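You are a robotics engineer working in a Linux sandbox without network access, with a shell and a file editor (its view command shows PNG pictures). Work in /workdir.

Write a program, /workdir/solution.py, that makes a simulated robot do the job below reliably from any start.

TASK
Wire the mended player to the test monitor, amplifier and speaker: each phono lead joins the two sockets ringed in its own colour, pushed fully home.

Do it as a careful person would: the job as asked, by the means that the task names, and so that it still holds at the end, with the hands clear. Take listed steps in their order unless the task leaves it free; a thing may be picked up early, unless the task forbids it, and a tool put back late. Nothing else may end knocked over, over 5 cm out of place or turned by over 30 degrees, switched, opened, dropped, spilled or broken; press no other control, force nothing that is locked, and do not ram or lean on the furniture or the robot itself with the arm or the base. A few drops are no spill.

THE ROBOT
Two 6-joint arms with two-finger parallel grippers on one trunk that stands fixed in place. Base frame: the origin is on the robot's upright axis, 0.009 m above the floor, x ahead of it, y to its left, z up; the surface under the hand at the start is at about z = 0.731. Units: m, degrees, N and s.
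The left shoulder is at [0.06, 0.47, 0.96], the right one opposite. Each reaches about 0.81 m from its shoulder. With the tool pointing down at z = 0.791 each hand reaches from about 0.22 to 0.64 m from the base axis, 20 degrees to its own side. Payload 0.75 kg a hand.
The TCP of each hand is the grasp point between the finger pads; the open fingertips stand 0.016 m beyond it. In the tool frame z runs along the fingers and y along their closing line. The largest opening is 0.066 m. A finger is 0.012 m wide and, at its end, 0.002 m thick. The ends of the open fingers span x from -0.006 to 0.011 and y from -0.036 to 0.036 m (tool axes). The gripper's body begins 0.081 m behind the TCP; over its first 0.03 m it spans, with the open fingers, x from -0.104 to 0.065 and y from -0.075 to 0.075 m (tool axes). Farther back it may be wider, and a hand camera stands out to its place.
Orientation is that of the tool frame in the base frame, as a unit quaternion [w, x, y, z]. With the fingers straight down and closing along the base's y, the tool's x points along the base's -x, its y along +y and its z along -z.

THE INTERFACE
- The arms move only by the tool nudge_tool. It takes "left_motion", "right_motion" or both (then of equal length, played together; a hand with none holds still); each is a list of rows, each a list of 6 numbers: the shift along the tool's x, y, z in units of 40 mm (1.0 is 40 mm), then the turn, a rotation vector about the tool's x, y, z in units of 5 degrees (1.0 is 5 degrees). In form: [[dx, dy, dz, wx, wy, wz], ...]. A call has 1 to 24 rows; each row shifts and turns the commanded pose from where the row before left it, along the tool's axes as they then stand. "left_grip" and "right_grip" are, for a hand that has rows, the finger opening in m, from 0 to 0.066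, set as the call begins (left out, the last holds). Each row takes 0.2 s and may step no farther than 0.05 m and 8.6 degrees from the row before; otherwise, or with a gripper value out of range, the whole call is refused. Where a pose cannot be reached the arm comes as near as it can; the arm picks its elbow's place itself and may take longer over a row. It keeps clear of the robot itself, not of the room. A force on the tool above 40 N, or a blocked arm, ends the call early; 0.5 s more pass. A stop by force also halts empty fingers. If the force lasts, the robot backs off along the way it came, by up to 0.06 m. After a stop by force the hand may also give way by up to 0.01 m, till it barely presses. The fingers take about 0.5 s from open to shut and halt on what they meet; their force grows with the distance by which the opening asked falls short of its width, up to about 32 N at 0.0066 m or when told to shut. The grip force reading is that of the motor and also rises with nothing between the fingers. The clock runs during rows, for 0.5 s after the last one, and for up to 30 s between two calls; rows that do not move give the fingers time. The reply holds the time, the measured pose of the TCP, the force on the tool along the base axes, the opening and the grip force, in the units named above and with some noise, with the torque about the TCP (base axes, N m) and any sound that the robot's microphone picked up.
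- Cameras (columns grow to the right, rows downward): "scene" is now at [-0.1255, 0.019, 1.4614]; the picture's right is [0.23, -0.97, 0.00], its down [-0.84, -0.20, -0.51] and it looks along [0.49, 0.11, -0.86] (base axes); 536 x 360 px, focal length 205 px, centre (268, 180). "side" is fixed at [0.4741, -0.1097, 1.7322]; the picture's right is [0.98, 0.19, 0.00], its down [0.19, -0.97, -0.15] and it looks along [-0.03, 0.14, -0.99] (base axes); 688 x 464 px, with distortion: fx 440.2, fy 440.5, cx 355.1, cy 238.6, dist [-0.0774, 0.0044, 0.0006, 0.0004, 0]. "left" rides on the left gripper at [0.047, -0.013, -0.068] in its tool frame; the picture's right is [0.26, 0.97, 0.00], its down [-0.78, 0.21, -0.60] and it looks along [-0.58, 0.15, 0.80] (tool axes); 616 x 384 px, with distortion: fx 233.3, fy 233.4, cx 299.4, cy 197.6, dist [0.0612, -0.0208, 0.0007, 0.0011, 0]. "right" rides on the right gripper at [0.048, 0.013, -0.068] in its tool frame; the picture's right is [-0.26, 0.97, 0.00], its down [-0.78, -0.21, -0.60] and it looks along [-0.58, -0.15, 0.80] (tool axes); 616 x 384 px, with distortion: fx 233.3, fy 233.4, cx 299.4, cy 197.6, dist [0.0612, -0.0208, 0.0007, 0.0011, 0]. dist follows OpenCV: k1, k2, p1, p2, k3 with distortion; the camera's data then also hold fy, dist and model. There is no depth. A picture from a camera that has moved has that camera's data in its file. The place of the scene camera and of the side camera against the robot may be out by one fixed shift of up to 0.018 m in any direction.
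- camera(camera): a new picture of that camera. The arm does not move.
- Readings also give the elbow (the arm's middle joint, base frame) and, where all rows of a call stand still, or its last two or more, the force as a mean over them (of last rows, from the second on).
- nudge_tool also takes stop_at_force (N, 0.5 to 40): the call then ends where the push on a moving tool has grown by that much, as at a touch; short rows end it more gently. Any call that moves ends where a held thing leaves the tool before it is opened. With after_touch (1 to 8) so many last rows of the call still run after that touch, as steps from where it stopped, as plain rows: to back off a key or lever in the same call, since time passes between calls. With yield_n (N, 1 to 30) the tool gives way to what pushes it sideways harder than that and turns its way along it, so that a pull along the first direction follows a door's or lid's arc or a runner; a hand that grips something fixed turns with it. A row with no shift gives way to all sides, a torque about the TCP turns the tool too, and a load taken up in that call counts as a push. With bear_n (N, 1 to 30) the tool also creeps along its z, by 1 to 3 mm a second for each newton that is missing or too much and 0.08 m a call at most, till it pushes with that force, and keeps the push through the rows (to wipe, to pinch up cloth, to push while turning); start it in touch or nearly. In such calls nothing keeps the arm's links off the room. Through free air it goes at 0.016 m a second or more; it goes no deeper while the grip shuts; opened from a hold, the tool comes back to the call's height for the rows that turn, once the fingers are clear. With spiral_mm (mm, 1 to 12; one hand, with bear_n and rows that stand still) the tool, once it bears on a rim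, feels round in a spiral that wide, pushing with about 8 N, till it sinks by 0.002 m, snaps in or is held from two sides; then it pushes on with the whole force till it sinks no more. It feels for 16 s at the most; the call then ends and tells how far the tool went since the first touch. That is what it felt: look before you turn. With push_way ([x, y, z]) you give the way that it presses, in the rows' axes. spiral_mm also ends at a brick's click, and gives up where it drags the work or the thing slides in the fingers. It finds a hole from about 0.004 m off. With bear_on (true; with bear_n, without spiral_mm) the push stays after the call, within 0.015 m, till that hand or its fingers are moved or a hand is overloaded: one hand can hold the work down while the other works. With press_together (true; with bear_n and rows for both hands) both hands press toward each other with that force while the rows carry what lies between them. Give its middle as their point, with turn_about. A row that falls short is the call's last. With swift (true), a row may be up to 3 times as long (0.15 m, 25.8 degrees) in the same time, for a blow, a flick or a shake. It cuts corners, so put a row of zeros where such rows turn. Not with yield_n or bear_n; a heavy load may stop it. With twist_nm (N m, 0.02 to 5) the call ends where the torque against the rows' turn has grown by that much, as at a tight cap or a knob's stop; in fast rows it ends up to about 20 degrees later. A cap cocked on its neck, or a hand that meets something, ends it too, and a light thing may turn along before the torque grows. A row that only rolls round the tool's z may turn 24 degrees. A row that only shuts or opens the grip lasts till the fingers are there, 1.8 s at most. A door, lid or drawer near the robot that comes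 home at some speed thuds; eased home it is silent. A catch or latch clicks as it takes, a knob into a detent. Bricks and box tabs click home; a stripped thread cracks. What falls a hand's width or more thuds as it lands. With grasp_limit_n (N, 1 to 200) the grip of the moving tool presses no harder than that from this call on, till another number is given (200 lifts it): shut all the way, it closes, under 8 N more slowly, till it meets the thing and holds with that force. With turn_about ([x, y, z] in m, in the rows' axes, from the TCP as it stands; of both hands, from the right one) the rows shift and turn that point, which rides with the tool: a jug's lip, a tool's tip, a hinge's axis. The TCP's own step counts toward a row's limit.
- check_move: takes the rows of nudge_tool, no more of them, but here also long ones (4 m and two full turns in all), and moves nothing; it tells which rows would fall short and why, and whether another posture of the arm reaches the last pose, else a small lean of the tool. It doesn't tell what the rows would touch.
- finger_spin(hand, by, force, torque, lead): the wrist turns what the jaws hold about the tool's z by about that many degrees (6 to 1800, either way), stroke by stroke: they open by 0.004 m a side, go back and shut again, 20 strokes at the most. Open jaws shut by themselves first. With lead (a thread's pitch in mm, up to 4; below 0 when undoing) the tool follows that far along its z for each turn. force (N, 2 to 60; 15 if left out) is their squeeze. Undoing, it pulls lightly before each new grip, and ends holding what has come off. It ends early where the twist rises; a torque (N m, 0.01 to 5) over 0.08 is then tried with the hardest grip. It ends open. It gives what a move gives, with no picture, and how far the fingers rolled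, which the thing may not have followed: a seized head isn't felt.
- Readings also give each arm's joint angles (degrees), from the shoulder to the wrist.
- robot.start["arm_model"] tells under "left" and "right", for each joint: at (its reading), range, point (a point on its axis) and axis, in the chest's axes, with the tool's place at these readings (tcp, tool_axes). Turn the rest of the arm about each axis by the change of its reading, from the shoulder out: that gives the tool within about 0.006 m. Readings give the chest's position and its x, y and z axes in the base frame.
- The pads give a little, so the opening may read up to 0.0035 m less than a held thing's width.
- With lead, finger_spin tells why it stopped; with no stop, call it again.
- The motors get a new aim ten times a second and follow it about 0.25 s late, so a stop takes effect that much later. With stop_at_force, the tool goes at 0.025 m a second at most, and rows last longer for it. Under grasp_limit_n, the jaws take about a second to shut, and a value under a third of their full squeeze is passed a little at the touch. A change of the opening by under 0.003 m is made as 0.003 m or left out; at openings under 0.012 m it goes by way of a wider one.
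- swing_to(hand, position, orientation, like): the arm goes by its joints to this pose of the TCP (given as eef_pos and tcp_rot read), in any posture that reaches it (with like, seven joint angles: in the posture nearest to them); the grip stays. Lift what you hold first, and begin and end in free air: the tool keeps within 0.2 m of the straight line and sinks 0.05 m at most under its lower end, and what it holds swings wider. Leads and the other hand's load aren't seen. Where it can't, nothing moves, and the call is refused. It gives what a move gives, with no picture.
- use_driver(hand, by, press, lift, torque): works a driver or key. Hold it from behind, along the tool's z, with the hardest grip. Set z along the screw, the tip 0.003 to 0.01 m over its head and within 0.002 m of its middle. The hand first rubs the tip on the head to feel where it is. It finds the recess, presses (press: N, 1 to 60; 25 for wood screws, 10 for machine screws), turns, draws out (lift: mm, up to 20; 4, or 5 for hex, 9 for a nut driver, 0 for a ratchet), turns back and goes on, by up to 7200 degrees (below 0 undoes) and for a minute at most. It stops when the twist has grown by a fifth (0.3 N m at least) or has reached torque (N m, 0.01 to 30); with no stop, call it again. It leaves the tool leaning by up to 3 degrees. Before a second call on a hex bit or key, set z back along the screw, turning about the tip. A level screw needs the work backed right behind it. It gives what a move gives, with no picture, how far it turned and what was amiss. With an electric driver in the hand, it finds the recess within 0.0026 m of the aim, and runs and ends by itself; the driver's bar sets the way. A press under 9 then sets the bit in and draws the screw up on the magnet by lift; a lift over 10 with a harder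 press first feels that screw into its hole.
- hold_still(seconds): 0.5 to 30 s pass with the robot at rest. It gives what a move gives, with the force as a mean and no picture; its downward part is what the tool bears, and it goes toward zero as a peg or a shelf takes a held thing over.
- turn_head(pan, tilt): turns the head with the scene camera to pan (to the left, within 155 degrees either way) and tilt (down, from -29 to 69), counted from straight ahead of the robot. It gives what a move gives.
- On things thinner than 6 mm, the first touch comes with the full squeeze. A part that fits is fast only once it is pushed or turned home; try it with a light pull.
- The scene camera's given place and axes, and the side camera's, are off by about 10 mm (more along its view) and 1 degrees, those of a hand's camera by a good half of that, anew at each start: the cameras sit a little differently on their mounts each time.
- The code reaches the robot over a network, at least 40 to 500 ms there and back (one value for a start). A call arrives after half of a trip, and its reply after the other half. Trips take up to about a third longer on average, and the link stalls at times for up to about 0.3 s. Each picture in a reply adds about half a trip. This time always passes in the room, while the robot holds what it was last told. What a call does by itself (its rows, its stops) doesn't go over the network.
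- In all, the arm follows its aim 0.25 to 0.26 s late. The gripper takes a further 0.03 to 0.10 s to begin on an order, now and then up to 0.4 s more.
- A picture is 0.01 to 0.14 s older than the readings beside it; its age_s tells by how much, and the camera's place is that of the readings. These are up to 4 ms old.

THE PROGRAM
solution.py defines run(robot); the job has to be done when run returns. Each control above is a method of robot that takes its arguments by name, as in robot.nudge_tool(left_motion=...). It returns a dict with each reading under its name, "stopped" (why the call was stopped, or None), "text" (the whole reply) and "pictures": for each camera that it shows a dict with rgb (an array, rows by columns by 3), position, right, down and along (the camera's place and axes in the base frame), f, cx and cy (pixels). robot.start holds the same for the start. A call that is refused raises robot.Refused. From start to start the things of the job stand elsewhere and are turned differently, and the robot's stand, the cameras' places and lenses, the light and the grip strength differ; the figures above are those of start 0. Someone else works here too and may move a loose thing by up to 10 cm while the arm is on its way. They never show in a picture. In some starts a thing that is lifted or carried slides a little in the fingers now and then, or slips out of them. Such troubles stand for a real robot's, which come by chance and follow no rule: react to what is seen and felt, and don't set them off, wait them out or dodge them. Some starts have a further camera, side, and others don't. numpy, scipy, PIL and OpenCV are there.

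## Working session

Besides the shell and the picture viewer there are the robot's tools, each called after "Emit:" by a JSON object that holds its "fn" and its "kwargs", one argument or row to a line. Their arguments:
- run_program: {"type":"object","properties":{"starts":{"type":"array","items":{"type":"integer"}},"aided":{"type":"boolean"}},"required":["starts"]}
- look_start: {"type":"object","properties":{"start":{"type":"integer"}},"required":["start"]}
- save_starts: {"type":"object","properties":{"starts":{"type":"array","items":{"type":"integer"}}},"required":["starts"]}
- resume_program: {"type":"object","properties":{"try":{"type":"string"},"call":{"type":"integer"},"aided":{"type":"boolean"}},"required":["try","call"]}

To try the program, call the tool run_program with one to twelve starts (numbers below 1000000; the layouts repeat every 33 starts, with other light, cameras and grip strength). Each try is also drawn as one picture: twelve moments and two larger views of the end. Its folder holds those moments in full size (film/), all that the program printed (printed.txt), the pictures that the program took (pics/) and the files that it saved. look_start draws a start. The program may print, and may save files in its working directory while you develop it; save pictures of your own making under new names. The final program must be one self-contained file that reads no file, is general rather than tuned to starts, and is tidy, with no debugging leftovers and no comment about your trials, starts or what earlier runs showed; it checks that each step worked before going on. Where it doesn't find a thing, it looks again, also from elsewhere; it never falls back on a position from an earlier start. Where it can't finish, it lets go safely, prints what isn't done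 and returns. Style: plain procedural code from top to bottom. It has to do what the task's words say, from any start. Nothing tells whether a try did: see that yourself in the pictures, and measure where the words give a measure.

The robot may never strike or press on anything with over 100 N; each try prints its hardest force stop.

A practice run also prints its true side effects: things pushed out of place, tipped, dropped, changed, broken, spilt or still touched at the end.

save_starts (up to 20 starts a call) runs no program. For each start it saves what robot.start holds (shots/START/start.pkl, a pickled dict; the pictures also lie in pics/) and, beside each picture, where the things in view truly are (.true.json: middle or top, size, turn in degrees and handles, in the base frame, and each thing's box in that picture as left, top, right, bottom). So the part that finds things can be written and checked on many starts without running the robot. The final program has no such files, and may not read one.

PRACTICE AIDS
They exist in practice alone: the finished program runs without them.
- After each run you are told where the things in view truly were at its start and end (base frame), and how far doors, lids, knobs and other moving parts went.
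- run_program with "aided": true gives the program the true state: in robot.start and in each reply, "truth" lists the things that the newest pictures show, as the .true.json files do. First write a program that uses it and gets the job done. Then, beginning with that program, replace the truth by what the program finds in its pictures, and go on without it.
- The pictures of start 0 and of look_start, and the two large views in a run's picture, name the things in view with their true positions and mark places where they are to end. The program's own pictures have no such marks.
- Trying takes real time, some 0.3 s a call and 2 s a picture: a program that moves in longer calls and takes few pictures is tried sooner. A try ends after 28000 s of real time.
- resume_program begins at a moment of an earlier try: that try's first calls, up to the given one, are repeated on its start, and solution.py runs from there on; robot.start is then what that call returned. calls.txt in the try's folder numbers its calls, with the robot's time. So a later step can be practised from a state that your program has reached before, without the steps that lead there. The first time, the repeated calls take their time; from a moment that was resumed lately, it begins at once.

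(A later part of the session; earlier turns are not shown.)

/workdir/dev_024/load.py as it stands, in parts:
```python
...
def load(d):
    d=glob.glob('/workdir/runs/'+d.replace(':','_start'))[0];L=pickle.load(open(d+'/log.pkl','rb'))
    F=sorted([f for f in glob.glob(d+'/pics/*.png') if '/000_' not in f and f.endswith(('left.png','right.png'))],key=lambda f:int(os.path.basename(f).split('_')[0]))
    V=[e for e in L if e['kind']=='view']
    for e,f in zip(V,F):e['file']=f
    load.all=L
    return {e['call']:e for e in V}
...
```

```bash
cd /workdir && cat > tmp/lay.py <<'E'
import json,glob,sys,os
def things(s):
    T={}
    for f in glob.glob(f'/workdir/shots/{s}/pics/*.true.json'):
        for t in json.load(open(f))['things']:T[(t['name'],tuple(t['centre']))]=t
    return list(T.values())
if __name__=='__main__':
    for s in sys.argv[1:] or sorted(os.listdir('/workdir/shots'),key=int):
        T=things(s);o=[]
        for n in('monitor','player','amplifier','speaker'):
            t=[t for t in T if n in t['name']]
            o.append('%s %5.2f %5.2f %4.0f'%(n[:3],*t[0]['centre'][:2],t[0]['yaw']+90) if t else n[:3]+'        -        ')
        print('%6s L%2d'%(s,int(s)%33),' | '.join(o))
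E
python3 tmp/lay.py; python3 - <<'E'
import sys;sys.path.insert(0,'/workdir/tmp')
from lay import *
for t in sorted(things(6),key=lambda t:t['name']):print(t['name'],t['centre'],t.get('yaw'))
E
```

```text
     0 L 0 mon  0.61  0.33    4 | pla  0.62  0.09    0 | amp  0.62 -0.17    0 | spe  0.61 -0.38  -12
     1 L 1 mon  0.57  0.32    7 | pla  0.60  0.10    7 | amp  0.63 -0.16    7 | spe  0.61 -0.36   -1
     2 L 2 mon  0.59  0.30   -2 | pla  0.58  0.07   -2 | amp  0.57 -0.19   -2 | spe  0.57 -0.38   -2
     3 L 3 mon  0.54  0.35    5 | pla  0.57  0.12    5 | amp  0.59 -0.13    5 | spe        -        
     4 L 4 mon  0.60  0.29   -2 | pla  0.60  0.06   -2 | amp  0.59 -0.19   -2 | spe  0.57 -0.39    0
     5 L 5 mon        -         | pla        -         | amp  0.67 -0.16    6 | spe  0.68 -0.36    7
     6 L 6 mon  0.59  0.21   -1 | pla  0.59 -0.03   -5 | amp  0.57 -0.29   -5 | spe  0.56 -0.48   -5
     7 L 7 mon  0.62  0.21   -4 | pla  0.61 -0.02   -4 | amp  0.59 -0.27   -4 | spe  0.56 -0.47   -7
     8 L 8 mon  0.64  0.32    3 | pla  0.66  0.08   -1 | amp        -         | spe        -        
     9 L 9 mon  0.49  0.37   11 | pla  0.54  0.12    6 | amp  0.56 -0.13    6 | spe  0.57 -0.32    7
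    10 L10 mon  0.61  0.31    4 | pla  0.64  0.07   -1 | amp        -         | spe        -        
    11 L11 mon  0.57  0.28    5 | pla  0.59  0.05    5 | amp  0.61 -0.20    5 | spe        -        
    12 L12 mon  0.55  0.24    0 | pla  0.58  0.01    1 | amp  0.58 -0.25    1 | spe  0.57 -0.45   -4
    13 L13 mon  0.58  0.29    4 | pla  0.60  0.06    4 | amp  0.62 -0.19    4 | spe        -        
    14 L14 mon  0.58  0.26   -5 | pla  0.59  0.03   -5 | amp  0.57 -0.22   -5 | spe  0.53 -0.41   -4
    15 L15 mon  0.53  0.34    3 | pla  0.54  0.11    3 | amp  0.56 -0.15    3 | spe  0.57 -0.34    3
    16 L16 mon  0.59  0.34    4 | pla  0.61  0.11    4 | amp  0.63 -0.15    4 | spe  0.64 -0.34    4
    17 L17 mon  0.62  0.29    4 | pla  0.64  0.07    4 | amp  0.66 -0.19    4 | spe  0.67 -0.38    4
    18 L18 mon  0.61  0.33    6 | pla  0.64  0.10    6 | amp  0.67 -0.15    6 | spe  0.69 -0.34    6
    19 L19 mon  0.59  0.34    5 | pla  0.61  0.11    5 | amp  0.64 -0.14    5 | spe  0.63 -0.35   -2
    20 L20 mon  0.56  0.36    9 | pla  0.59  0.12    5 | amp  0.61 -0.14    5 | spe  0.63 -0.33    5
    21 L21 mon  0.53  0.27   -2 | pla  0.54  0.03   -4 | amp  0.53 -0.22   -4 | spe  0.49 -0.43  -17
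    22 L22 mon  0.59  0.31    9 | pla  0.62  0.08    5 | amp  0.65 -0.18    5 | spe  0.65 -0.37    5
    23 L23 mon  0.58  0.37   22 | pla  0.63  0.12    6 | amp  0.66 -0.13    6 | spe  0.67 -0.32    6
    24 L24 mon  0.57  0.27    5 | pla  0.59  0.03    1 | amp  0.60 -0.23    1 | spe  0.60 -0.42    1
    25 L25 mon  0.56  0.34    5 | pla  0.61  0.10    4 | amp  0.62 -0.15    4 | spe  0.63 -0.34    4
    26 L26 mon  0.55  0.35   19 | pla  0.60  0.10    4 | amp  0.62 -0.15    4 | spe  0.63 -0.34    4
    27 L27 mon  0.57  0.35    7 | pla  0.60  0.12    7 | amp  0.63 -0.13    7 | spe  0.65 -0.32    7
    28 L28 mon  0.61  0.19   -1 | pla  0.59 -0.06   -6 | amp  0.57 -0.31   -6 | spe  0.54 -0.50   -6
    29 L29 mon  0.63  0.31   -2 | pla  0.62  0.08   -2 | amp  0.62 -0.18   -2 | spe  0.59 -0.37   -7
    30 L30 mon  0.59  0.22    6 | pla  0.61 -0.02    2 | amp  0.62 -0.28    2 | spe        -        
    31 L31 mon  0.61  0.35    8 | pla  0.64  0.11    4 | amp  0.66 -0.14    4 | spe  0.66 -0.34    3
    32 L32 mon  0.63  0.32    0 | pla  0.63  0.09    0 | amp  0.63 -0.16    0 | spe  0.62 -0.36   -1
blue phono lead [0.214, -0.222, 0.74] None
blue phono plug [0.21, -0.083, 0.744] 173.0
blue phono plug [0.254, -0.088, 0.744] 173.0
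mended player [0.594, -0.034, 0.772] -95.0
red phono lead [0.357, -0.373, 0.74] None
red phono plug [0.359, -0.233, 0.744] -12.0
red phono plug [0.402, -0.241, 0.744] 174.0
test amplifier [0.573, -0.288, 0.781] -95.0
test monitor [0.591, 0.21, 0.834] -91.0
test speaker [0.556, -0.478, 0.839] -95.0
white phono lead [0.464, -0.006, 0.74] None
white phono plug [0.371, -0.11, 0.744] 150.0
white phono plug [0.409, -0.133, 0.744] 148.0
yellow phono lead [0.3, 0.209, 0.74] None
yellow phono plug [0.288, 0.07, 0.744] 3.0
yellow phono plug [0.332, 0.073, 0.744] 0.0
```

Emit:
{"fn": "save_starts", "kwargs": {
  "starts": [3009,39,72,105,138,171,3042,3075,3108,2976,2943,500000,500001,500002,500003,500004,500005,500006,500007,500008]
}}

```text
shots/3009: start.pkl, pics/000_scene.true.json, pics/000_right.true.json, pics/000_left.true.json, pics/000_side.true.json
shots/39: start.pkl, pics/000_scene.true.json, pics/000_right.true.json, pics/000_left.true.json, pics/000_side.true.json
shots/72: start.pkl, pics/000_scene.true.json, pics/000_right.true.json, pics/000_left.true.json, pics/000_side.true.json
shots/105: start.pkl, pics/000_scene.true.json, pics/000_right.true.json, pics/000_left.true.json, pics/000_side.true.json
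shots/138: start.pkl, pics/000_scene.true.json, pics/000_right.true.json, pics/000_left.true.json, pics/000_side.true.json
shots/171: start.pkl, pics/000_scene.true.json, pics/000_right.true.json, pics/000_left.true.json, pics/000_side.true.json
shots/3042: start.pkl, pics/000_scene.true.json, pics/000_right.true.json, pics/000_left.true.json, pics/000_side.true.json
shots/3075: start.pkl, pics/000_scene.true.json, pics/000_right.true.json, pics/000_left.true.json, pics/000_side.true.json
shots/3108: start.pkl, pics/000_scene.true.json, pics/000_right.true.json, pics/000_left.true.json, pics/000_side.true.json
shots/2976: start.pkl, pics/000_scene.true.json, pics/000_right.true.json, pics/000_left.true.json, pics/000_side.true.json
shots/2943: start.pkl, pics/000_scene.true.json, pics/000_right.true.json, pics/000_left.true.json, pics/000_side.true.json
shots/500000: start.pkl, pics/000_scene.true.json, pics/000_right.true.json, pics/000_left.true.json, pics/000_side.true.json
shots/500001: start.pkl, pics/000_scene.true.json, pics/000_right.true.json, pics/000_left.true.json, pics/000_side.true.json
shots/500002: start.pkl, pics/000_scene.true.json, pics/000_right.true.json, pics/000_left.true.json, pics/000_side.true.json
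shots/500003: start.pkl, pics/000_scene.true.json, pics/000_right.true.json, pics/000_left.true.json, pics/000_side.true.json
shots/500004: start.pkl, pics/000_scene.true.json, pics/000_right.true.json, pics/000_left.true.json, pics/000_side.true.json
shots/500005: start.pkl, pics/000_scene.true.json, pics/000_right.true.json, pics/000_left.true.json, pics/000_side.true.json
shots/500006: start.pkl, pics/000_scene.true.json, pics/000_right.true.json, pics/000_left.true.json, pics/000_side.true.json
shots/500007: start.pkl, pics/000_scene.true.json, pics/000_right.true.json, pics/000_left.true.json, pics/000_side.true.json
shots/500008: start.pkl, pics/000_scene.true.json, pics/000_right.true.json, pics/000_left.true.json, pics/000_side.true.json
```

```bash
cd /workdir && python3 tmp/lay.py 6 39 72 105 138 171 2943 2976 3009 3042 3075 3108 500000 500001 500002 500003 500004 500005 500006 500007 500008
```

```text
     6 L 6 mon  0.59  0.21   -1 | pla  0.59 -0.03   -5 | amp  0.57 -0.29   -5 | spe  0.56 -0.48   -5
    39 L 6 mon  0.64  0.16   -1 | pla  0.64 -0.09   -5 | amp  0.62 -0.34   -5 | spe  0.60 -0.53   -5
    72 L 6 mon  0.59  0.21   -1 | pla  0.59 -0.03   -5 | amp  0.57 -0.29   -5 | spe  0.56 -0.48   -5
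   105 L 6 mon  0.39  0.34   44 | pla  0.57  0.17   40 | amp  0.73 -0.02   40 | spe        -        
   138 L 6 mon  0.39  0.34   44 | pla  0.57  0.17   40 | amp        -         | spe        -        
   171 L 6 mon  0.59  0.21   -1 | pla  0.59 -0.03   -5 | amp  0.57 -0.29   -5 | spe  0.56 -0.48   -5
  2943 L 6 mon  0.59  0.21   -1 | pla  0.59 -0.03   -5 | amp  0.57 -0.29   -5 | spe        -        
  2976 L 6 mon  0.64  0.16   -1 | pla  0.64 -0.09   -5 | amp  0.62 -0.34   -5 | spe  0.60 -0.53   -5
  3009 L 6 mon  0.39  0.34   44 | pla  0.57  0.17   40 | amp  0.73 -0.02   40 | spe        -        
  3042 L 6 mon  0.39  0.34   44 | pla  0.57  0.17   40 | amp        -         | spe        -        
  3075 L 6 mon  0.64  0.16   -1 | pla        -         | amp  0.62 -0.34   -5 | spe        -        
  3108 L 6 mon  0.39  0.34   44 | pla  0.57  0.17   40 | amp        -         | spe        -        
500000 L17 mon        -         | pla  0.64  0.07    4 | amp  0.66 -0.19    4 | spe  0.67 -0.38    4
500001 L18 mon  0.61  0.33    6 | pla  0.64  0.10    6 | amp  0.67 -0.15    6 | spe        -        
500002 L19 mon  0.59  0.34    5 | pla  0.61  0.11    5 | amp  0.64 -0.14    5 | spe  0.63 -0.35   -2
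500003 L20 mon  0.56  0.36    9 | pla  0.59  0.12    5 | amp  0.61 -0.14    5 | spe  0.63 -0.33    5
500004 L21 mon  0.53  0.27   -2 | pla  0.54  0.03   -4 | amp  0.53 -0.22   -4 | spe  0.49 -0.43  -17
500005 L22 mon  0.59  0.31    9 | pla  0.62  0.08    5 | amp  0.65 -0.18    5 | spe  0.65 -0.37    5
500006 L23 mon  0.58  0.37   22 | pla  0.63  0.12    6 | amp        -         | spe        -        
500007 L24 mon  0.57  0.27    5 | pla  0.59  0.03    1 | amp  0.60 -0.23    1 | spe  0.60 -0.42    1
500008 L25 mon  0.56  0.34    4 | pla  0.61  0.10    4 | amp  0.62 -0.15    4 | spe  0.63 -0.34    4
```

Emit:
{"fn": "save_starts", "kwargs": {
  "starts": [6600,6601,6602,6603,6604,6605,6607,6608,6609,6610,6611,6612,6613,6614,6615,6616,6617,6618,6619,6620]
}}

```text
shots/6600: start.pkl, pics/000_scene.true.json, pics/000_right.true.json, pics/000_left.true.json, pics/000_side.true.json
shots/6601: start.pkl, pics/000_scene.true.json, pics/000_right.true.json, pics/000_left.true.json, pics/000_side.true.json
shots/6602: start.pkl, pics/000_scene.true.json, pics/000_right.true.json, pics/000_left.true.json, pics/000_side.true.json
shots/6603: start.pkl, pics/000_scene.true.json, pics/000_right.true.json, pics/000_left.true.json, pics/000_side.true.json
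shots/6604: start.pkl, pics/000_scene.true.json, pics/000_right.true.json, pics/000_left.true.json, pics/000_side.true.json
shots/6605: start.pkl, pics/000_scene.true.json, pics/000_right.true.json, pics/000_left.true.json, pics/000_side.true.json
shots/6607: start.pkl, pics/000_scene.true.json, pics/000_right.true.json, pics/000_left.true.json, pics/000_side.true.json
shots/6608: start.pkl, pics/000_scene.true.json, pics/000_right.true.json, pics/000_left.true.json, pics/000_side.true.json
shots/6609: start.pkl, pics/000_scene.true.json, pics/000_right.true.json, pics/000_left.true.json, pics/000_side.true.json
shots/6610: start.pkl, pics/000_scene.true.json, pics/000_right.true.json, pics/000_left.true.json, pics/000_side.true.json
shots/6611: start.pkl, pics/000_scene.true.json, pics/000_right.true.json, pics/000_left.true.json, pics/000_side.true.json
shots/6612: start.pkl, pics/000_scene.true.json, pics/000_right.true.json, pics/000_left.true.json, pics/000_side.true.json
shots/6613: start.pkl, pics/000_scene.true.json, pics/000_right.true.json, pics/000_left.true.json, pics/000_side.true.json
shots/6614: start.pkl, pics/000_scene.true.json, pics/000_right.true.json, pics/000_left.true.json, pics/000_side.true.json
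shots/6615: start.pkl, pics/000_scene.true.json, pics/000_right.true.json, pics/000_left.true.json, pics/000_side.true.json
shots/6616: start.pkl, pics/000_scene.true.json, pics/000_right.true.json, pics/000_left.true.json, pics/000_side.true.json
shots/6617: start.pkl, pics/000_scene.true.json, pics/000_right.true.json, pics/000_left.true.json, pics/000_side.true.json
shots/6618: start.pkl, pics/000_scene.true.json, pics/000_right.true.json, pics/000_left.true.json, pics/000_side.true.json
shots/6619: start.pkl, pics/000_scene.true.json, pics/000_right.true.json, pics/000_left.true.json, pics/000_side.true.json
shots/6620: start.pkl, pics/000_scene.true.json, pics/000_right.true.json, pics/000_left.true.json, pics/000_side.true.json
```

Emit:
{"fn": "save_starts", "kwargs": {
  "starts": [6621,6622,6623,6624,6625,6626,6627,6628,6629,6630,6631,6632,6661,6694,6727,6640,6673,6706,6663,6696]
}}

```text
shots/6621: start.pkl, pics/000_scene.true.json, pics/000_right.true.json, pics/000_left.true.json, pics/000_side.true.json
shots/6622: start.pkl, pics/000_scene.true.json, pics/000_right.true.json, pics/000_left.true.json, pics/000_side.true.json
shots/6623: start.pkl, pics/000_scene.true.json, pics/000_right.true.json, pics/000_left.true.json, pics/000_side.true.json
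shots/6624: start.pkl, pics/000_scene.true.json, pics/000_right.true.json, pics/000_left.true.json, pics/000_side.true.json
shots/6625: start.pkl, pics/000_scene.true.json, pics/000_right.true.json, pics/000_left.true.json, pics/000_side.true.json
shots/6626: start.pkl, pics/000_scene.true.json, pics/000_right.true.json, pics/000_left.true.json, pics/000_side.true.json
shots/6627: start.pkl, pics/000_scene.true.json, pics/000_right.true.json, pics/000_left.true.json, pics/000_side.true.json
shots/6628: start.pkl, pics/000_scene.true.json, pics/000_right.true.json, pics/000_left.true.json, pics/000_side.true.json
shots/6629: start.pkl, pics/000_scene.true.json, pics/000_right.true.json, pics/000_left.true.json, pics/000_side.true.json
shots/6630: start.pkl, pics/000_scene.true.json, pics/000_right.true.json, pics/000_left.true.json, pics/000_side.true.json
shots/6631: start.pkl, pics/000_scene.true.json, pics/000_right.true.json, pics/000_left.true.json, pics/000_side.true.json
shots/6632: start.pkl, pics/000_scene.true.json, pics/000_right.true.json, pics/000_left.true.json, pics/000_side.true.json
shots/6661: start.pkl, pics/000_scene.true.json, pics/000_right.true.json, pics/000_left.true.json, pics/000_side.true.json
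shots/6694: start.pkl, pics/000_scene.true.json, pics/000_right.true.json, pics/000_left.true.json, pics/000_side.true.json
shots/6727: start.pkl, pics/000_scene.true.json, pics/000_right.true.json, pics/000_left.true.json, pics/000_side.true.json
shots/6640: start.pkl, pics/000_scene.true.json, pics/000_right.true.json, pics/000_left.true.json, pics/000_side.true.json
shots/6673: start.pkl, pics/000_scene.true.json, pics/000_right.true.json, pics/000_left.true.json, pics/000_side.true.json
shots/6706: start.pkl, pics/000_scene.true.json, pics/000_right.true.json, pics/000_left.true.json, pics/000_side.true.json
shots/6663: start.pkl, pics/000_scene.true.json, pics/000_right.true.json, pics/000_left.true.json, pics/000_side.true.json
shots/6696: start.pkl, pics/000_scene.true.json, pics/000_right.true.json, pics/000_left.true.json, pics/000_side.true.json
```

```bash
cd /workdir && cat > tmp/lay2.py <<'E'
# distinct stands per layout
import sys,os,collections,numpy as np;sys.path.insert(0,'/workdir/tmp')
from lay import things
def key(T):return {(t['name'],round(t['centre'][2],3)):t for t in T if 'plug' not in t['name']}
R=collections.defaultdict(lambda:collections.defaultdict(list))
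for s in sorted(map(int,os.listdir('/workdir/shots'))):
    A={t['name']:t['centre'][:2] for t in things(s%33) if 'plug' not in t['name']};B={t['name']:t['centre'][:2] for t in things(s) if 'plug' not in t['name']}
    n=[k for k in A if k in B]
    if len(n)<2:print('?',s);continue
    a=np.array([complex(*A[k]) for k in n]);b=np.array([complex(*B[k]) for k in n])
    r=np.sum((a-a.mean())*np.conj(b-b.mean()));r/=abs(r);t=a.mean()-r*b.mean()
    R[s%33][(round(t.real*100),round(t.imag*100),round(np.degrees(np.angle(r))))].append(s)
for l in sorted(R):print(l,'; '.join('%s x%d%s'%(k,len(v),' '+str(v[:2]) if abs(k[2])>3 or max(map(abs,k[:2]))>6 else '') for k,v in R[l].items()))
E
python3 tmp/lay2.py
```

```text
0 (0, 0, 0) x2
1 (0, 0, 0) x2
2 (0, 0, 0) x2
3 (0, 0, 0) x1; (-1, 10, 0) x1 [6603]
4 (0, 0, 0) x2
5 (0, 0, 0) x2
6 (0, 0, 0) x4; (-5, 5, 0) x3; (7, 25, -45) x5 [105, 138]
7 (0, 0, 0) x3; (5, -5, 0) x2
8 (0, 0, 0) x2
9 (0, 0, 0) x1; (-10, -1, 0) x1 [6609]
10 (0, 0, 0) x2
11 (0, 0, 0) x2
12 (0, 0, 0) x2
13 (0, 0, 0) x2
14 (0, 0, 0) x1; (1, 10, 0) x1 [6614]
15 (0, 0, 0) x2
16 (0, 0, 0) x2
17 (0, 0, 0) x3
18 (0, 0, 0) x3
19 (0, 0, 0) x3
20 (0, 0, 0) x3
21 (0, 0, 0) x3
22 (0, 0, 0) x3
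23 (0, 0, 0) x3
24 (0, 0, 0) x3
25 (0, 0, 0) x2; (-7, 25, 0) x1 [6625]
26 (0, 0, 0) x2
27 (0, 0, 0) x2
28 (0, 0, 0) x5
29 (0, 0, 0) x2
30 (0, 0, 0) x2; (0, -10, 0) x2 [6630, 6696]
31 (0, 0, 0) x1; (5, 5, 0) x1
32 (0, 0, 0) x2
```

Emit:
{"fn": "save_starts", "kwargs": {
  "starts": [300,301,302,303,304,305,306,307,308,309,310,311,312,313,314,315,316,317,318,319]
}}

```text
shots/300: start.pkl, pics/000_scene.true.json, pics/000_right.true.json, pics/000_left.true.json, pics/000_side.true.json
shots/301: start.pkl, pics/000_scene.true.json, pics/000_right.true.json, pics/000_left.true.json, pics/000_side.true.json
shots/302: start.pkl, pics/000_scene.true.json, pics/000_right.true.json, pics/000_left.true.json, pics/000_side.true.json
shots/303: start.pkl, pics/000_scene.true.json, pics/000_right.true.json, pics/000_left.true.json, pics/000_side.true.json
shots/304: start.pkl, pics/000_scene.true.json, pics/000_right.true.json, pics/000_left.true.json, pics/000_side.true.json
shots/305: start.pkl, pics/000_scene.true.json, pics/000_right.true.json, pics/000_left.true.json, pics/000_side.true.json
shots/306: start.pkl, pics/000_scene.true.json, pics/000_right.true.json, pics/000_left.true.json, pics/000_side.true.json
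shots/307: start.pkl, pics/000_scene.true.json, pics/000_right.true.json, pics/000_left.true.json, pics/000_side.true.json
shots/308: start.pkl, pics/000_scene.true.json, pics/000_right.true.json, pics/000_left.true.json, pics/000_side.true.json
shots/309: start.pkl, pics/000_scene.true.json, pics/000_right.true.json, pics/000_left.true.json, pics/000_side.true.json
shots/310: start.pkl, pics/000_scene.true.json, pics/000_right.true.json, pics/000_left.true.json, pics/000_side.true.json
shots/311: start.pkl, pics/000_scene.true.json, pics/000_right.true.json, pics/000_left.true.json, pics/000_side.true.json
shots/312: start.pkl, pics/000_scene.true.json, pics/000_right.true.json, pics/000_left.true.json, pics/000_side.true.json
shots/313: start.pkl, pics/000_scene.true.json, pics/000_right.true.json, pics/000_left.true.json, pics/000_side.true.json
shots/314: start.pkl, pics/000_scene.true.json, pics/000_right.true.json, pics/000_left.true.json, pics/000_side.true.json
shots/315: start.pkl, pics/000_scene.true.json, pics/000_right.true.json, pics/000_left.true.json, pics/000_side.true.json
shots/316: start.pkl, pics/000_scene.true.json, pics/000_right.true.json, pics/000_left.true.json, pics/000_side.true.json
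shots/317: start.pkl, pics/000_scene.true.json, pics/000_right.true.json, pics/000_left.true.json, pics/000_side.true.json
shots/318: start.pkl, pics/000_scene.true.json, pics/000_right.true.json, pics/000_left.true.json, pics/000_side.true.json
shots/319: start.pkl, pics/000_scene.true.json, pics/000_right.true.json, pics/000_left.true.json, pics/000_side.true.json
```

Emit:
{"fn": "save_starts", "kwargs": {
  "starts": [320,321,322,323,324,325,326,327,328,329,330,331,332,333,334,335,336,337,338,339]
}}

```text
shots/320: start.pkl, pics/000_scene.true.json, pics/000_right.true.json, pics/000_left.true.json, pics/000_side.true.json
shots/321: start.pkl, pics/000_scene.true.json, pics/000_right.true.json, pics/000_left.true.json, pics/000_side.true.json
shots/322: start.pkl, pics/000_scene.true.json, pics/000_right.true.json, pics/000_left.true.json, pics/000_side.true.json
shots/323: start.pkl, pics/000_scene.true.json, pics/000_right.true.json, pics/000_left.true.json, pics/000_side.true.json
shots/324: start.pkl, pics/000_scene.true.json, pics/000_right.true.json, pics/000_left.true.json, pics/000_side.true.json
shots/325: start.pkl, pics/000_scene.true.json, pics/000_right.true.json, pics/000_left.true.json, pics/000_side.true.json
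shots/326: start.pkl, pics/000_scene.true.json, pics/000_right.true.json, pics/000_left.true.json, pics/000_side.true.json
shots/327: start.pkl, pics/000_scene.true.json, pics/000_right.true.json, pics/000_left.true.json, pics/000_side.true.json
shots/328: start.pkl, pics/000_scene.true.json, pics/000_right.true.json, pics/000_left.true.json, pics/000_side.true.json
shots/329: start.pkl, pics/000_scene.true.json, pics/000_right.true.json, pics/000_left.true.json, pics/000_side.true.json
shots/330: start.pkl, pics/000_scene.true.json, pics/000_right.true.json, pics/000_left.true.json, pics/000_side.true.json
shots/331: start.pkl, pics/000_scene.true.json, pics/000_right.true.json, pics/000_left.true.json, pics/000_side.true.json
shots/332: start.pkl, pics/000_scene.true.json, pics/000_right.true.json, pics/000_left.true.json, pics/000_side.true.json
shots/333: start.pkl, pics/000_scene.true.json, pics/000_right.true.json, pics/000_left.true.json, pics/000_side.true.json
shots/334: start.pkl, pics/000_scene.true.json, pics/000_right.true.json, pics/000_left.true.json, pics/000_side.true.json
shots/335: start.pkl, pics/000_scene.true.json, pics/000_right.true.json, pics/000_left.true.json, pics/000_side.true.json
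shots/336: start.pkl, pics/000_scene.true.json, pics/000_right.true.json, pics/000_left.true.json, pics/000_side.true.json
shots/337: start.pkl, pics/000_scene.true.json, pics/000_right.true.json, pics/000_left.true.json, pics/000_side.true.json
shots/338: start.pkl, pics/000_scene.true.json, pics/000_right.true.json, pics/000_left.true.json, pics/000_side.true.json
shots/339: start.pkl, pics/000_scene.true.json, pics/000_right.true.json, pics/000_left.true.json, pics/000_side.true.json
```

Emit:
{"fn": "save_starts", "kwargs": {
  "starts": [340,341,342,343,344,345,346,347,348,349,350,351,352,353,354,355,356,357,358,359]
}}

```text
shots/340: start.pkl, pics/000_scene.true.json, pics/000_right.true.json, pics/000_left.true.json, pics/000_side.true.json
shots/341: start.pkl, pics/000_scene.true.json, pics/000_right.true.json, pics/000_left.true.json, pics/000_side.true.json
shots/342: start.pkl, pics/000_scene.true.json, pics/000_right.true.json, pics/000_left.true.json, pics/000_side.true.json
shots/343: start.pkl, pics/000_scene.true.json, pics/000_right.true.json, pics/000_left.true.json, pics/000_side.true.json
shots/344: start.pkl, pics/000_scene.true.json, pics/000_right.true.json, pics/000_left.true.json, pics/000_side.true.json
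shots/345: start.pkl, pics/000_scene.true.json, pics/000_right.true.json, pics/000_left.true.json, pics/000_side.true.json
shots/346: start.pkl, pics/000_scene.true.json, pics/000_right.true.json, pics/000_left.true.json, pics/000_side.true.json
shots/347: start.pkl, pics/000_scene.true.json, pics/000_right.true.json, pics/000_left.true.json, pics/000_side.true.json
shots/348: start.pkl, pics/000_scene.true.json, pics/000_right.true.json, pics/000_left.true.json, pics/000_side.true.json
shots/349: start.pkl, pics/000_scene.true.json, pics/000_right.true.json, pics/000_left.true.json, pics/000_side.true.json
shots/350: start.pkl, pics/000_scene.true.json, pics/000_right.true.json, pics/000_left.true.json, pics/000_side.true.json
shots/351: start.pkl, pics/000_scene.true.json, pics/000_right.true.json, pics/000_left.true.json, pics/000_side.true.json
shots/352: start.pkl, pics/000_scene.true.json, pics/000_right.true.json, pics/000_left.true.json, pics/000_side.true.json
shots/353: start.pkl, pics/000_scene.true.json, pics/000_right.true.json, pics/000_left.true.json, pics/000_side.true.json
shots/354: start.pkl, pics/000_scene.true.json, pics/000_right.true.json, pics/000_left.true.json, pics/000_side.true.json
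shots/355: start.pkl, pics/000_scene.true.json, pics/000_right.true.json, pics/000_left.true.json, pics/000_side.true.json
shots/356: start.pkl, pics/000_scene.true.json, pics/000_right.true.json, pics/000_left.true.json, pics/000_side.true.json
shots/357: start.pkl, pics/000_scene.true.json, pics/000_right.true.json, pics/000_left.true.json, pics/000_side.true.json
shots/358: start.pkl, pics/000_scene.true.json, pics/000_right.true.json, pics/000_left.true.json, pics/000_side.true.json
shots/359: start.pkl, pics/000_scene.true.json, pics/000_right.true.json, pics/000_left.true.json, pics/000_side.true.json
```

Emit:
{"fn": "save_starts", "kwargs": {
  "starts": [360,361,362,363,364,365,366,367,368,369,370,371,372,373,374,375,376,377,378,379]
}}

```text
shots/360: start.pkl, pics/000_scene.true.json, pics/000_right.true.json, pics/000_left.true.json, pics/000_side.true.json
shots/361: start.pkl, pics/000_scene.true.json, pics/000_right.true.json, pics/000_left.true.json, pics/000_side.true.json
shots/362: start.pkl, pics/000_scene.true.json, pics/000_right.true.json, pics/000_left.true.json, pics/000_side.true.json
shots/363: start.pkl, pics/000_scene.true.json, pics/000_right.true.json, pics/000_left.true.json, pics/000_side.true.json
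shots/364: start.pkl, pics/000_scene.true.json, pics/000_right.true.json, pics/000_left.true.json, pics/000_side.true.json
shots/365: start.pkl, pics/000_scene.true.json, pics/000_right.true.json, pics/000_left.true.json, pics/000_side.true.json
shots/366: start.pkl, pics/000_scene.true.json, pics/000_right.true.json, pics/000_left.true.json, pics/000_side.true.json
shots/367: start.pkl, pics/000_scene.true.json, pics/000_right.true.json, pics/000_left.true.json, pics/000_side.true.json
shots/368: start.pkl, pics/000_scene.true.json, pics/000_right.true.json, pics/000_left.true.json, pics/000_side.true.json
shots/369: start.pkl, pics/000_scene.true.json, pics/000_right.true.json, pics/000_left.true.json, pics/000_side.true.json
shots/370: start.pkl, pics/000_scene.true.json, pics/000_right.true.json, pics/000_left.true.json, pics/000_side.true.json
shots/371: start.pkl, pics/000_scene.true.json, pics/000_right.true.json, pics/000_left.true.json, pics/000_side.true.json
shots/372: start.pkl, pics/000_scene.true.json, pics/000_right.true.json, pics/000_left.true.json, pics/000_side.true.json
shots/373: start.pkl, pics/000_scene.true.json, pics/000_right.true.json, pics/000_left.true.json, pics/000_side.true.json
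shots/374: start.pkl, pics/000_scene.true.json, pics/000_right.true.json, pics/000_left.true.json, pics/000_side.true.json
shots/375: start.pkl, pics/000_scene.true.json, pics/000_right.true.json, pics/000_left.true.json, pics/000_side.true.json
shots/376: start.pkl, pics/000_scene.true.json, pics/000_right.true.json, pics/000_left.true.json, pics/000_side.true.json
shots/377: start.pkl, pics/000_scene.true.json, pics/000_right.true.json, pics/000_left.true.json, pics/000_side.true.json
shots/378: start.pkl, pics/000_scene.true.json, pics/000_right.true.json, pics/000_left.true.json, pics/000_side.true.json
shots/379: start.pkl, pics/000_scene.true.json, pics/000_right.true.json, pics/000_left.true.json, pics/000_side.true.json
```

Emit:
{"fn": "save_starts", "kwargs": {
  "starts": [380,381,382,383,384,385,386,387,388,389,390,391,392,393,394,395,396,397,398,399]
}}

```text
shots/380: start.pkl, pics/000_scene.true.json, pics/000_right.true.json, pics/000_left.true.json, pics/000_side.true.json
shots/381: start.pkl, pics/000_scene.true.json, pics/000_right.true.json, pics/000_left.true.json, pics/000_side.true.json
shots/382: start.pkl, pics/000_scene.true.json, pics/000_right.true.json, pics/000_left.true.json, pics/000_side.true.json
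shots/383: start.pkl, pics/000_scene.true.json, pics/000_right.true.json, pics/000_left.true.json, pics/000_side.true.json
shots/384: start.pkl, pics/000_scene.true.json, pics/000_right.true.json, pics/000_left.true.json, pics/000_side.true.json
shots/385: start.pkl, pics/000_scene.true.json, pics/000_right.true.json, pics/000_left.true.json, pics/000_side.true.json
shots/386: start.pkl, pics/000_scene.true.json, pics/000_right.true.json, pics/000_left.true.json, pics/000_side.true.json
shots/387: start.pkl, pics/000_scene.true.json, pics/000_right.true.json, pics/000_left.true.json, pics/000_side.true.json
shots/388: start.pkl, pics/000_scene.true.json, pics/000_right.true.json, pics/000_left.true.json, pics/000_side.true.json
shots/389: start.pkl, pics/000_scene.true.json, pics/000_right.true.json, pics/000_left.true.json, pics/000_side.true.json
shots/390: start.pkl, pics/000_scene.true.json, pics/000_right.true.json, pics/000_left.true.json, pics/000_side.true.json
shots/391: start.pkl, pics/000_scene.true.json, pics/000_right.true.json, pics/000_left.true.json, pics/000_side.true.json
shots/392: start.pkl, pics/000_scene.true.json, pics/000_right.true.json, pics/000_left.true.json, pics/000_side.true.json
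shots/393: start.pkl, pics/000_scene.true.json, pics/000_right.true.json, pics/000_left.true.json, pics/000_side.true.json
shots/394: start.pkl, pics/000_scene.true.json, pics/000_right.true.json, pics/000_left.true.json, pics/000_side.true.json
shots/395: start.pkl, pics/000_scene.true.json, pics/000_right.true.json, pics/000_left.true.json, pics/000_side.true.json
shots/396: start.pkl, pics/000_scene.true.json, pics/000_right.true.json, pics/000_left.true.json, pics/000_side.true.json
shots/397: start.pkl, pics/000_scene.true.json, pics/000_right.true.json, pics/000_left.true.json, pics/000_side.true.json
shots/398: start.pkl, pics/000_scene.true.json, pics/000_right.true.json, pics/000_left.true.json, pics/000_side.true.json
shots/399: start.pkl, pics/000_scene.true.json, pics/000_right.true.json, pics/000_left.true.json, pics/000_side.true.json
```

Emit:
{"fn": "save_starts", "kwargs": {
  "starts": [400,401,402,403,404,405,406,407,408,409,410,411,412,413,414,415,416,417,418,419]
}}

```text
shots/400: start.pkl, pics/000_scene.true.json, pics/000_right.true.json, pics/000_left.true.json, pics/000_side.true.json
shots/401: start.pkl, pics/000_scene.true.json, pics/000_right.true.json, pics/000_left.true.json, pics/000_side.true.json
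shots/402: start.pkl, pics/000_scene.true.json, pics/000_right.true.json, pics/000_left.true.json, pics/000_side.true.json
shots/403: start.pkl, pics/000_scene.true.json, pics/000_right.true.json, pics/000_left.true.json, pics/000_side.true.json
shots/404: start.pkl, pics/000_scene.true.json, pics/000_right.true.json, pics/000_left.true.json, pics/000_side.true.json
shots/405: start.pkl, pics/000_scene.true.json, pics/000_right.true.json, pics/000_left.true.json, pics/000_side.true.json
shots/406: start.pkl, pics/000_scene.true.json, pics/000_right.true.json, pics/000_left.true.json, pics/000_side.true.json
shots/407: start.pkl, pics/000_scene.true.json, pics/000_right.true.json, pics/000_left.true.json, pics/000_side.true.json
shots/408: start.pkl, pics/000_scene.true.json, pics/000_right.true.json, pics/000_left.true.json, pics/000_side.true.json
shots/409: start.pkl, pics/000_scene.true.json, pics/000_right.true.json, pics/000_left.true.json, pics/000_side.true.json
shots/410: start.pkl, pics/000_scene.true.json, pics/000_right.true.json, pics/000_left.true.json, pics/000_side.true.json
shots/411: start.pkl, pics/000_scene.true.json, pics/000_right.true.json, pics/000_left.true.json, pics/000_side.true.json
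shots/412: start.pkl, pics/000_scene.true.json, pics/000_right.true.json, pics/000_left.true.json, pics/000_side.true.json
shots/413: start.pkl, pics/000_scene.true.json, pics/000_right.true.json, pics/000_left.true.json, pics/000_side.true.json
shots/414: start.pkl, pics/000_scene.true.json, pics/000_right.true.json, pics/000_left.true.json, pics/000_side.true.json
shots/415: start.pkl, pics/000_scene.true.json, pics/000_right.true.json, pics/000_left.true.json, pics/000_side.true.json
shots/416: start.pkl, pics/000_scene.true.json, pics/000_right.true.json, pics/000_left.true.json, pics/000_side.true.json
shots/417: start.pkl, pics/000_scene.true.json, pics/000_right.true.json, pics/000_left.true.json, pics/000_side.true.json
shots/418: start.pkl, pics/000_scene.true.json, pics/000_right.true.json, pics/000_left.true.json, pics/000_side.true.json
shots/419: start.pkl, pics/000_scene.true.json, pics/000_right.true.json, pics/000_left.true.json, pics/000_side.true.json
```

Emit:
{"fn": "save_starts", "kwargs": {
  "starts": [420,421,422,423,424,425,426,427,428,429,430,431,432,433,434,435,436,437,438,439]
}}

```text
shots/420: start.pkl, pics/000_scene.true.json, pics/000_right.true.json, pics/000_left.true.json, pics/000_side.true.json
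shots/421: start.pkl, pics/000_scene.true.json, pics/000_right.true.json, pics/000_left.true.json, pics/000_side.true.json
shots/422: start.pkl, pics/000_scene.true.json, pics/000_right.true.json, pics/000_left.true.json, pics/000_side.true.json
shots/423: start.pkl, pics/000_scene.true.json, pics/000_right.true.json, pics/000_left.true.json, pics/000_side.true.json
shots/424: start.pkl, pics/000_scene.true.json, pics/000_right.true.json, pics/000_left.true.json, pics/000_side.true.json
shots/425: start.pkl, pics/000_scene.true.json, pics/000_right.true.json, pics/000_left.true.json, pics/000_side.true.json
shots/426: start.pkl, pics/000_scene.true.json, pics/000_right.true.json, pics/000_left.true.json, pics/000_side.true.json
shots/427: start.pkl, pics/000_scene.true.json, pics/000_right.true.json, pics/000_left.true.json, pics/000_side.true.json
shots/428: start.pkl, pics/000_scene.true.json, pics/000_right.true.json, pics/000_left.true.json, pics/000_side.true.json
shots/429: start.pkl, pics/000_scene.true.json, pics/000_right.true.json, pics/000_left.true.json, pics/000_side.true.json
shots/430: start.pkl, pics/000_scene.true.json, pics/000_right.true.json, pics/000_left.true.json, pics/000_side.true.json
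shots/431: start.pkl, pics/000_scene.true.json, pics/000_right.true.json, pics/000_left.true.json, pics/000_side.true.json
shots/432: start.pkl, pics/000_scene.true.json, pics/000_right.true.json, pics/000_left.true.json, pics/000_side.true.json
shots/433: start.pkl, pics/000_scene.true.json, pics/000_right.true.json, pics/000_left.true.json, pics/000_side.true.json
shots/434: start.pkl, pics/000_scene.true.json, pics/000_right.true.json, pics/000_left.true.json, pics/000_side.true.json
shots/435: start.pkl, pics/000_scene.true.json, pics/000_right.true.json, pics/000_left.true.json, pics/000_side.true.json
shots/436: start.pkl, pics/000_scene.true.json, pics/000_right.true.json, pics/000_left.true.json, pics/000_side.true.json
shots/437: start.pkl, pics/000_scene.true.json, pics/000_right.true.json, pics/000_left.true.json, pics/000_side.true.json
shots/438: start.pkl, pics/000_scene.true.json, pics/000_right.true.json, pics/000_left.true.json, pics/000_side.true.json
shots/439: start.pkl, pics/000_scene.true.json, pics/000_right.true.json, pics/000_left.true.json, pics/000_side.true.json
```

Emit:
{"fn": "save_starts", "kwargs": {
  "starts": [440,441,442,443,444,445,446,447,448,449,450,451,452,453,454,455,456,457,458,459]
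}}

```text
shots/440: start.pkl, pics/000_scene.true.json, pics/000_right.true.json, pics/000_left.true.json, pics/000_side.true.json
shots/441: start.pkl, pics/000_scene.true.json, pics/000_right.true.json, pics/000_left.true.json, pics/000_side.true.json
shots/442: start.pkl, pics/000_scene.true.json, pics/000_right.true.json, pics/000_left.true.json, pics/000_side.true.json
shots/443: start.pkl, pics/000_scene.true.json, pics/000_right.true.json, pics/000_left.true.json, pics/000_side.true.json
shots/444: start.pkl, pics/000_scene.true.json, pics/000_right.true.json, pics/000_left.true.json, pics/000_side.true.json
shots/445: start.pkl, pics/000_scene.true.json, pics/000_right.true.json, pics/000_left.true.json, pics/000_side.true.json
shots/446: start.pkl, pics/000_scene.true.json, pics/000_right.true.json, pics/000_left.true.json, pics/000_side.true.json
shots/447: start.pkl, pics/000_scene.true.json, pics/000_right.true.json, pics/000_left.true.json, pics/000_side.true.json
shots/448: start.pkl, pics/000_scene.true.json, pics/000_right.true.json, pics/000_left.true.json, pics/000_side.true.json
shots/449: start.pkl, pics/000_scene.true.json, pics/000_right.true.json, pics/000_left.true.json, pics/000_side.true.json
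shots/450: start.pkl, pics/000_scene.true.json, pics/000_right.true.json, pics/000_left.true.json, pics/000_side.true.json
shots/451: start.pkl, pics/000_scene.true.json, pics/000_right.true.json, pics/000_left.true.json, pics/000_side.true.json
shots/452: start.pkl, pics/000_scene.true.json, pics/000_right.true.json, pics/000_left.true.json, pics/000_side.true.json
shots/453: start.pkl, pics/000_scene.true.json, pics/000_right.true.json, pics/000_left.true.json, pics/000_side.true.json
shots/454: start.pkl, pics/000_scene.true.json, pics/000_right.true.json, pics/000_left.true.json, pics/000_side.true.json
shots/455: start.pkl, pics/000_scene.true.json, pics/000_right.true.json, pics/000_left.true.json, pics/000_side.true.json
shots/456: start.pkl, pics/000_scene.true.json, pics/000_right.true.json, pics/000_left.true.json, pics/000_side.true.json
shots/457: start.pkl, pics/000_scene.true.json, pics/000_right.true.json, pics/000_left.true.json, pics/000_side.true.json
shots/458: start.pkl, pics/000_scene.true.json, pics/000_right.true.json, pics/000_left.true.json, pics/000_side.true.json
shots/459: start.pkl, pics/000_scene.true.json, pics/000_right.true.json, pics/000_left.true.json, pics/000_side.true.json
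```

```bash
cd /workdir && python3 tmp/lay2.py; df -h . | tail -1; nproc
```

```text
0 (0, 0, 0) x6
1 (0, 0, 0) x6
2 (0, 0, 0) x6
3 (0, 0, 0) x3; (-1, 10, 0) x4 [333, 366]
4 (0, 0, 0) x7
5 (0, 0, 0) x7
6 (0, 0, 0) x7; (-5, 5, 0) x5; (7, 25, -45) x5 [105, 138]
7 (0, 0, 0) x5; (5, -5, 0) x5
8 (0, 0, 0) x5; (10, 0, 0) x2 [305, 437]
9 (0, 0, 0) x6; (-10, -1, 0) x1 [6609]
10 (0, 0, 0) x7
11 (0, 0, 0) x5; (5, 5, 0) x2
12 (0, 0, 0) x7
13 (0, 0, 0) x7
14 (0, 0, 0) x4; (1, 10, 0) x3 [344, 377]
15 (0, 0, 0) x6; (-6, 10, 0) x1 [411]
16 (0, 0, 0) x7
17 (0, 0, 0) x8
18 (0, 0, 0) x4; (5, 1, 0) x4
19 (0, 0, 0) x8
20 (0, 0, 0) x8
21 (0, 0, 0) x8
22 (0, 0, 0) x5; (-5, -5, 0) x3
23 (0, 0, 0) x8
24 (0, 0, 0) x6; (5, 5, 0) x2
25 (0, 0, 0) x6; (-7, 25, 0) x2 [322, 6625]
26 (0, 0, 0) x7
27 (0, 0, 0) x7
28 (0, 0, 0) x10
29 (0, 0, 0) x7
30 (0, 0, 0) x4; (0, -10, 0) x5 [360, 393]
31 (0, 0, 0) x5; (5, 5, 0) x1
32 (0, 0, 0) x6
/dev/vda        252G   13G   69G  16% /
2
```

```bash
cd /workdir
cp -r dev dev_035; cat dev/p1_base.py
```

```text
"""Plug four phono leads into the sockets ringed in their own colours.

The hand cameras find the rings, which also serve to calibrate the arms. Then one plug after another is
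found on the mat, taken by its barrel, measured in the fingers, lined up and pushed in till it snaps home.
"""
import collections
import itertools

import cv2
import numpy as np
from scipy.optimize import least_squares
from scipy.spatial.transform import Rotation

HANDS = ("left", "right")
SIDE = {"left": 1, "right": -1}
UP = np.array([0.0, 0.0, 1.0])

# The arms. Joint angles are in radians and counted the same way on both sides.
SHOULDER = {hand: np.array([0.06, 0.47 * SIDE[hand], 0.96]) for hand in HANDS}
UPPER_ARM, FOREARM, WRIST_TO_TCP = 0.30585, 0.300, 0.19974
CRANK = np.arctan2(0.05955, 0.300)
JOINT_MIN = np.radians([-170, -35, 22, -168, -100, -168])
JOINT_MAX = np.radians([170, 67, 160, 168, 120, 168])
STICTION = np.radians([0.30, 0.68, 0.50, 0.10, 0.12, 0.10])
STIFFNESS = np.array([70, 265, 260, 60, 130, 10])

# What is known about each arm: command, last reading and calibration.
ARM = {hand: {} for hand in HANDS}


# ---------------------------------------------------------------- geometry

def about(axis, angle):
    """Rotation matrix (or a stack of them) about the x, y or z axis."""
    i, j = {"x": (1, 2), "y": (2, 0), "z": (0, 1)}[axis]
    matrix = np.zeros(np.shape(angle) + (3, 3)) + np.eye(3)
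    matrix[..., i, i] = matrix[..., j, j] = np.cos(angle)
    matrix[..., j, i] = np.sin(angle)
    matrix[..., i, j] = -np.sin(angle)
    return matrix


def from_rotvec(vector):
    return Rotation.from_rotvec(vector).as_matrix()


def to_rotvec(matrix):
    return Rotation.from_matrix(matrix).as_rotvec()


def length(vector):
    return np.linalg.norm(vector, axis=-1)


def unit(vector):
    return vector / length(vector)[..., None]


def wrap(angle):
    return (angle + np.pi) % (2 * np.pi) - np.pi


def cheapest(options):
    """The one of these tuples that begins with the lowest cost."""
    return min(options, key=lambda option: option[0], default=None)


def direction(heading, rise=0.0):
    return np.array([np.cos(heading) * np.cos(rise), np.sin(heading) * np.cos(rise), np.sin(rise)])


def tool_axes(heading, lean, roll=0.0):
    """Fingers pointing down, leaned toward the heading and rolled about it (both in degrees)."""
    return about("z", heading) @ about("x", np.radians(roll)) @ about("y", np.pi - np.radians(lean))


# -------------------------------------------------------------- kinematics

def chain(hand, joints):
    """Elbow, wrist, TCP and tool axes for one set of joint angles or a stack of them."""
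    q = np.moveaxis(joints, -1, 0)
    waist = about("z", q[0])
    forearm = waist @ about("y", q[1] + q[2])
    axes = forearm @ about("z", q[3]) @ about("y", q[4]) @ about("z", q[5])
    elbow = SHOULDER[hand] + UPPER_ARM * (waist @ about("y", q[1] + CRANK))[..., 2]
    wrist = elbow + FOREARM * forearm[..., 2]
    return elbow, wrist, wrist + WRIST_TO_TCP * axes[..., 2], axes


def forward(hand, joints):
    """The TCP and the tool axes at these joint angles."""
    return chain(hand, joints)[2:]


def jacobian(hand, joints):
    """How the tool shifts and turns with each joint."""
    tcp, axes = forward(hand, joints + 1e-5 * np.eye(7, 6))
    return np.c_[tcp[:6] - tcp[6], to_rotvec(axes[:6] @ axes[6].T)].T / 1e-5


def joint_step(hand, joints, shift, turn):
    """The small joint motion for this shift of the TCP; the turn gives way at a straight wrist."""
    weights = np.array([1, 1, 1, 0.05, 0.05, 0.05])
    weighted = jacobian(hand, joints) * weights[:, None]
    damping = np.diag([1e-6, 1e-6, 1e-6, 4e-5, 1e-6, 1e-6])
    return np.linalg.solve(weighted.T @ weighted + damping, weighted.T @ (np.r_[shift, turn] * weights))


def inverse(hand, tcp, axes, like):
    """The joint angles for one pose or a stack of them, with the wrist the same way round as in like."""
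    wrist = tcp - WRIST_TO_TCP * axes[..., 2] - SHOULDER[hand]
    span = length(wrist).clip(0.1, UPPER_ARM + FOREARM - 1e-6)
    at_shoulder = np.arccos((UPPER_ARM ** 2 + span ** 2 - FOREARM ** 2) / (2 * UPPER_ARM * span))
    at_elbow = np.arccos((UPPER_ARM ** 2 + FOREARM ** 2 - span ** 2) / (2 * UPPER_ARM * FOREARM))
    waist = np.arctan2(wrist[..., 1], wrist[..., 0])
    shoulder = np.arccos(unit(wrist)[..., 2]) - at_shoulder - CRANK
    elbow = np.pi - at_elbow + CRANK
    rest = np.moveaxis(about("y", -shoulder - elbow) @ about("z", -waist) @ axes, (-2, -1), (0, 1))
    sign = np.copysign(1, rest[0, 2] * np.cos(like[..., 3]) + rest[1, 2] * np.sin(like[..., 3]))
    roll, twist = np.arctan2(sign * rest[1, 2], sign * rest[0, 2]), np.arctan2(sign * rest[2, 1], -sign * rest[2, 0])
    bend = sign * np.arccos(rest[2, 2].clip(-1, 1))
    return like + wrap(np.stack([waist, shoulder, elbow, roll, bend, twist], -1) - like)


def shifted(hand, joints, shift):
    """The joint angles that put the tool this much farther on."""
    tcp, axes = forward(hand, joints)
    return inverse(hand, tcp + shift, axes, joints)


def postures(hand, tcp, axes):
    """The sets of joint angles within the limits that reach this pose."""
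    joints = inverse(hand, tcp, axes, np.zeros(6))
    flipped = wrap(joints * [1, 1, 1, 1, -1, 1] + [0, 0, 0, np.pi, 0, np.pi])
    return [q for q in (joints, flipped) if np.all((q > JOINT_MIN) & (q < JOINT_MAX))]


def corrected(hand, errors, joints, tcp, axes):
    """The true pose behind a reading, given six joint offsets, the reading's shift and the gripper's turn."""
    tcp, axes = forward(hand, inverse(hand, tcp + errors[6:9], axes, joints) + errors[:6])
    return tcp, axes @ from_rotvec(errors[9:12])


def tool_pose(hand):
    """Where the tool truly is now."""
    arm = ARM[hand]
    return corrected(hand, arm["errors"], arm["joints"], arm["tcp"], arm["axes"])


def true_joints(hand):
    return ARM[hand]["joints"] + ARM[hand]["errors"][:6]


# ------------------------------------------------------------------ motion

def take_reading(hand, reply):
    """Note what a reply tells of an arm, and count the snaps heard."""
    arm, tcp = ARM[hand], np.array(reply[hand + "_eef_pos"])
    axes = Rotation.from_quat(np.roll(reply[hand + "_tcp_rot"], -1)).as_matrix()
    angles = np.radians(np.delete(reply[hand + "_joint angles"], 2)) * np.where([1, 0, 0, 1, 0, 1], -SIDE[hand], 1)
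    arm.update(tcp=tcp, axes=axes, angles=angles, joints=inverse(hand, tcp + arm["errors"][6:9], axes, angles),
               force=np.array(reply[hand + "_force"]), opening=reply[hand + "_gripper_width"],
               snaps=arm["snaps"] + ("snap" in reply["text"]))


def restart_command(hand, reply):
    """Take the command to be where the arm has come to rest, as at the start and after a call cut short."""
    take_reading(hand, reply)
    arm = ARM[hand]
    arm.update(command=(arm["tcp"], arm["axes"]), aim=arm["joints"], preload=np.zeros(6))


def lag(hand):
    """How far the TCP trails its aim; the soft arm shows any pull on it this way."""
    return forward(hand, ARM[hand]["aim"])[0] - forward(hand, ARM[hand]["joints"])[0]


def drive(robot, hand, aims, grip=None, pause=0, lead=8):
    """Run the motors through these angles, leading each joint by its stiction. False if cut short."""
    arm = ARM[hand]
    rows = []
    for aim in aims:
        arm["preload"] = np.clip(arm["preload"] + lead * (aim - arm["aim"]), -STICTION, STICTION)
        old_tcp, old_axes = arm["command"]
        tcp, axes = forward(hand, shifted(hand, aim, -arm["errors"][6:9]) + arm["preload"])
        turn = to_rotvec(old_axes.T @ axes)
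        parts = 1 + int(max(length(tcp - old_tcp) / 0.045, length(turn) / 0.145))
        for part in range(parts):
            shift = (tcp - old_tcp) @ old_axes @ from_rotvec(turn * part / parts)
            rows.append((np.r_[shift / 0.04, np.degrees(turn) / 5] / parts).tolist())
        arm.update(command=(tcp, axes), aim=aim)
    rows += [[0.0] * 6] * pause
    fingers = {} if grip is None else {hand + "_grip": grip}
    for first in range(0, len(rows), 24):
        reply = robot.nudge_tool(**{hand + "_motion": rows[first:first + 24]}, **fingers)
        take_reading(hand, reply)
        arm["blocked"] = any(word in str(reply["stopped"]) for word in ("blocked", "force"))
        if reply["stopped"] or "out of reach" in reply["text"]:
            restart_command(hand, robot.hold_still(seconds=1.5))
            return False
    return True


def ease_off(robot, hand):
    """Let the aim come back to where the arm stands, so that it no longer pushes or pulls."""
    arm = ARM[hand]
    arm["preload"] = np.zeros(6)
    drive(robot, hand, np.linspace(arm["aim"], arm["joints"], 4), pause=2, lead=0)
```

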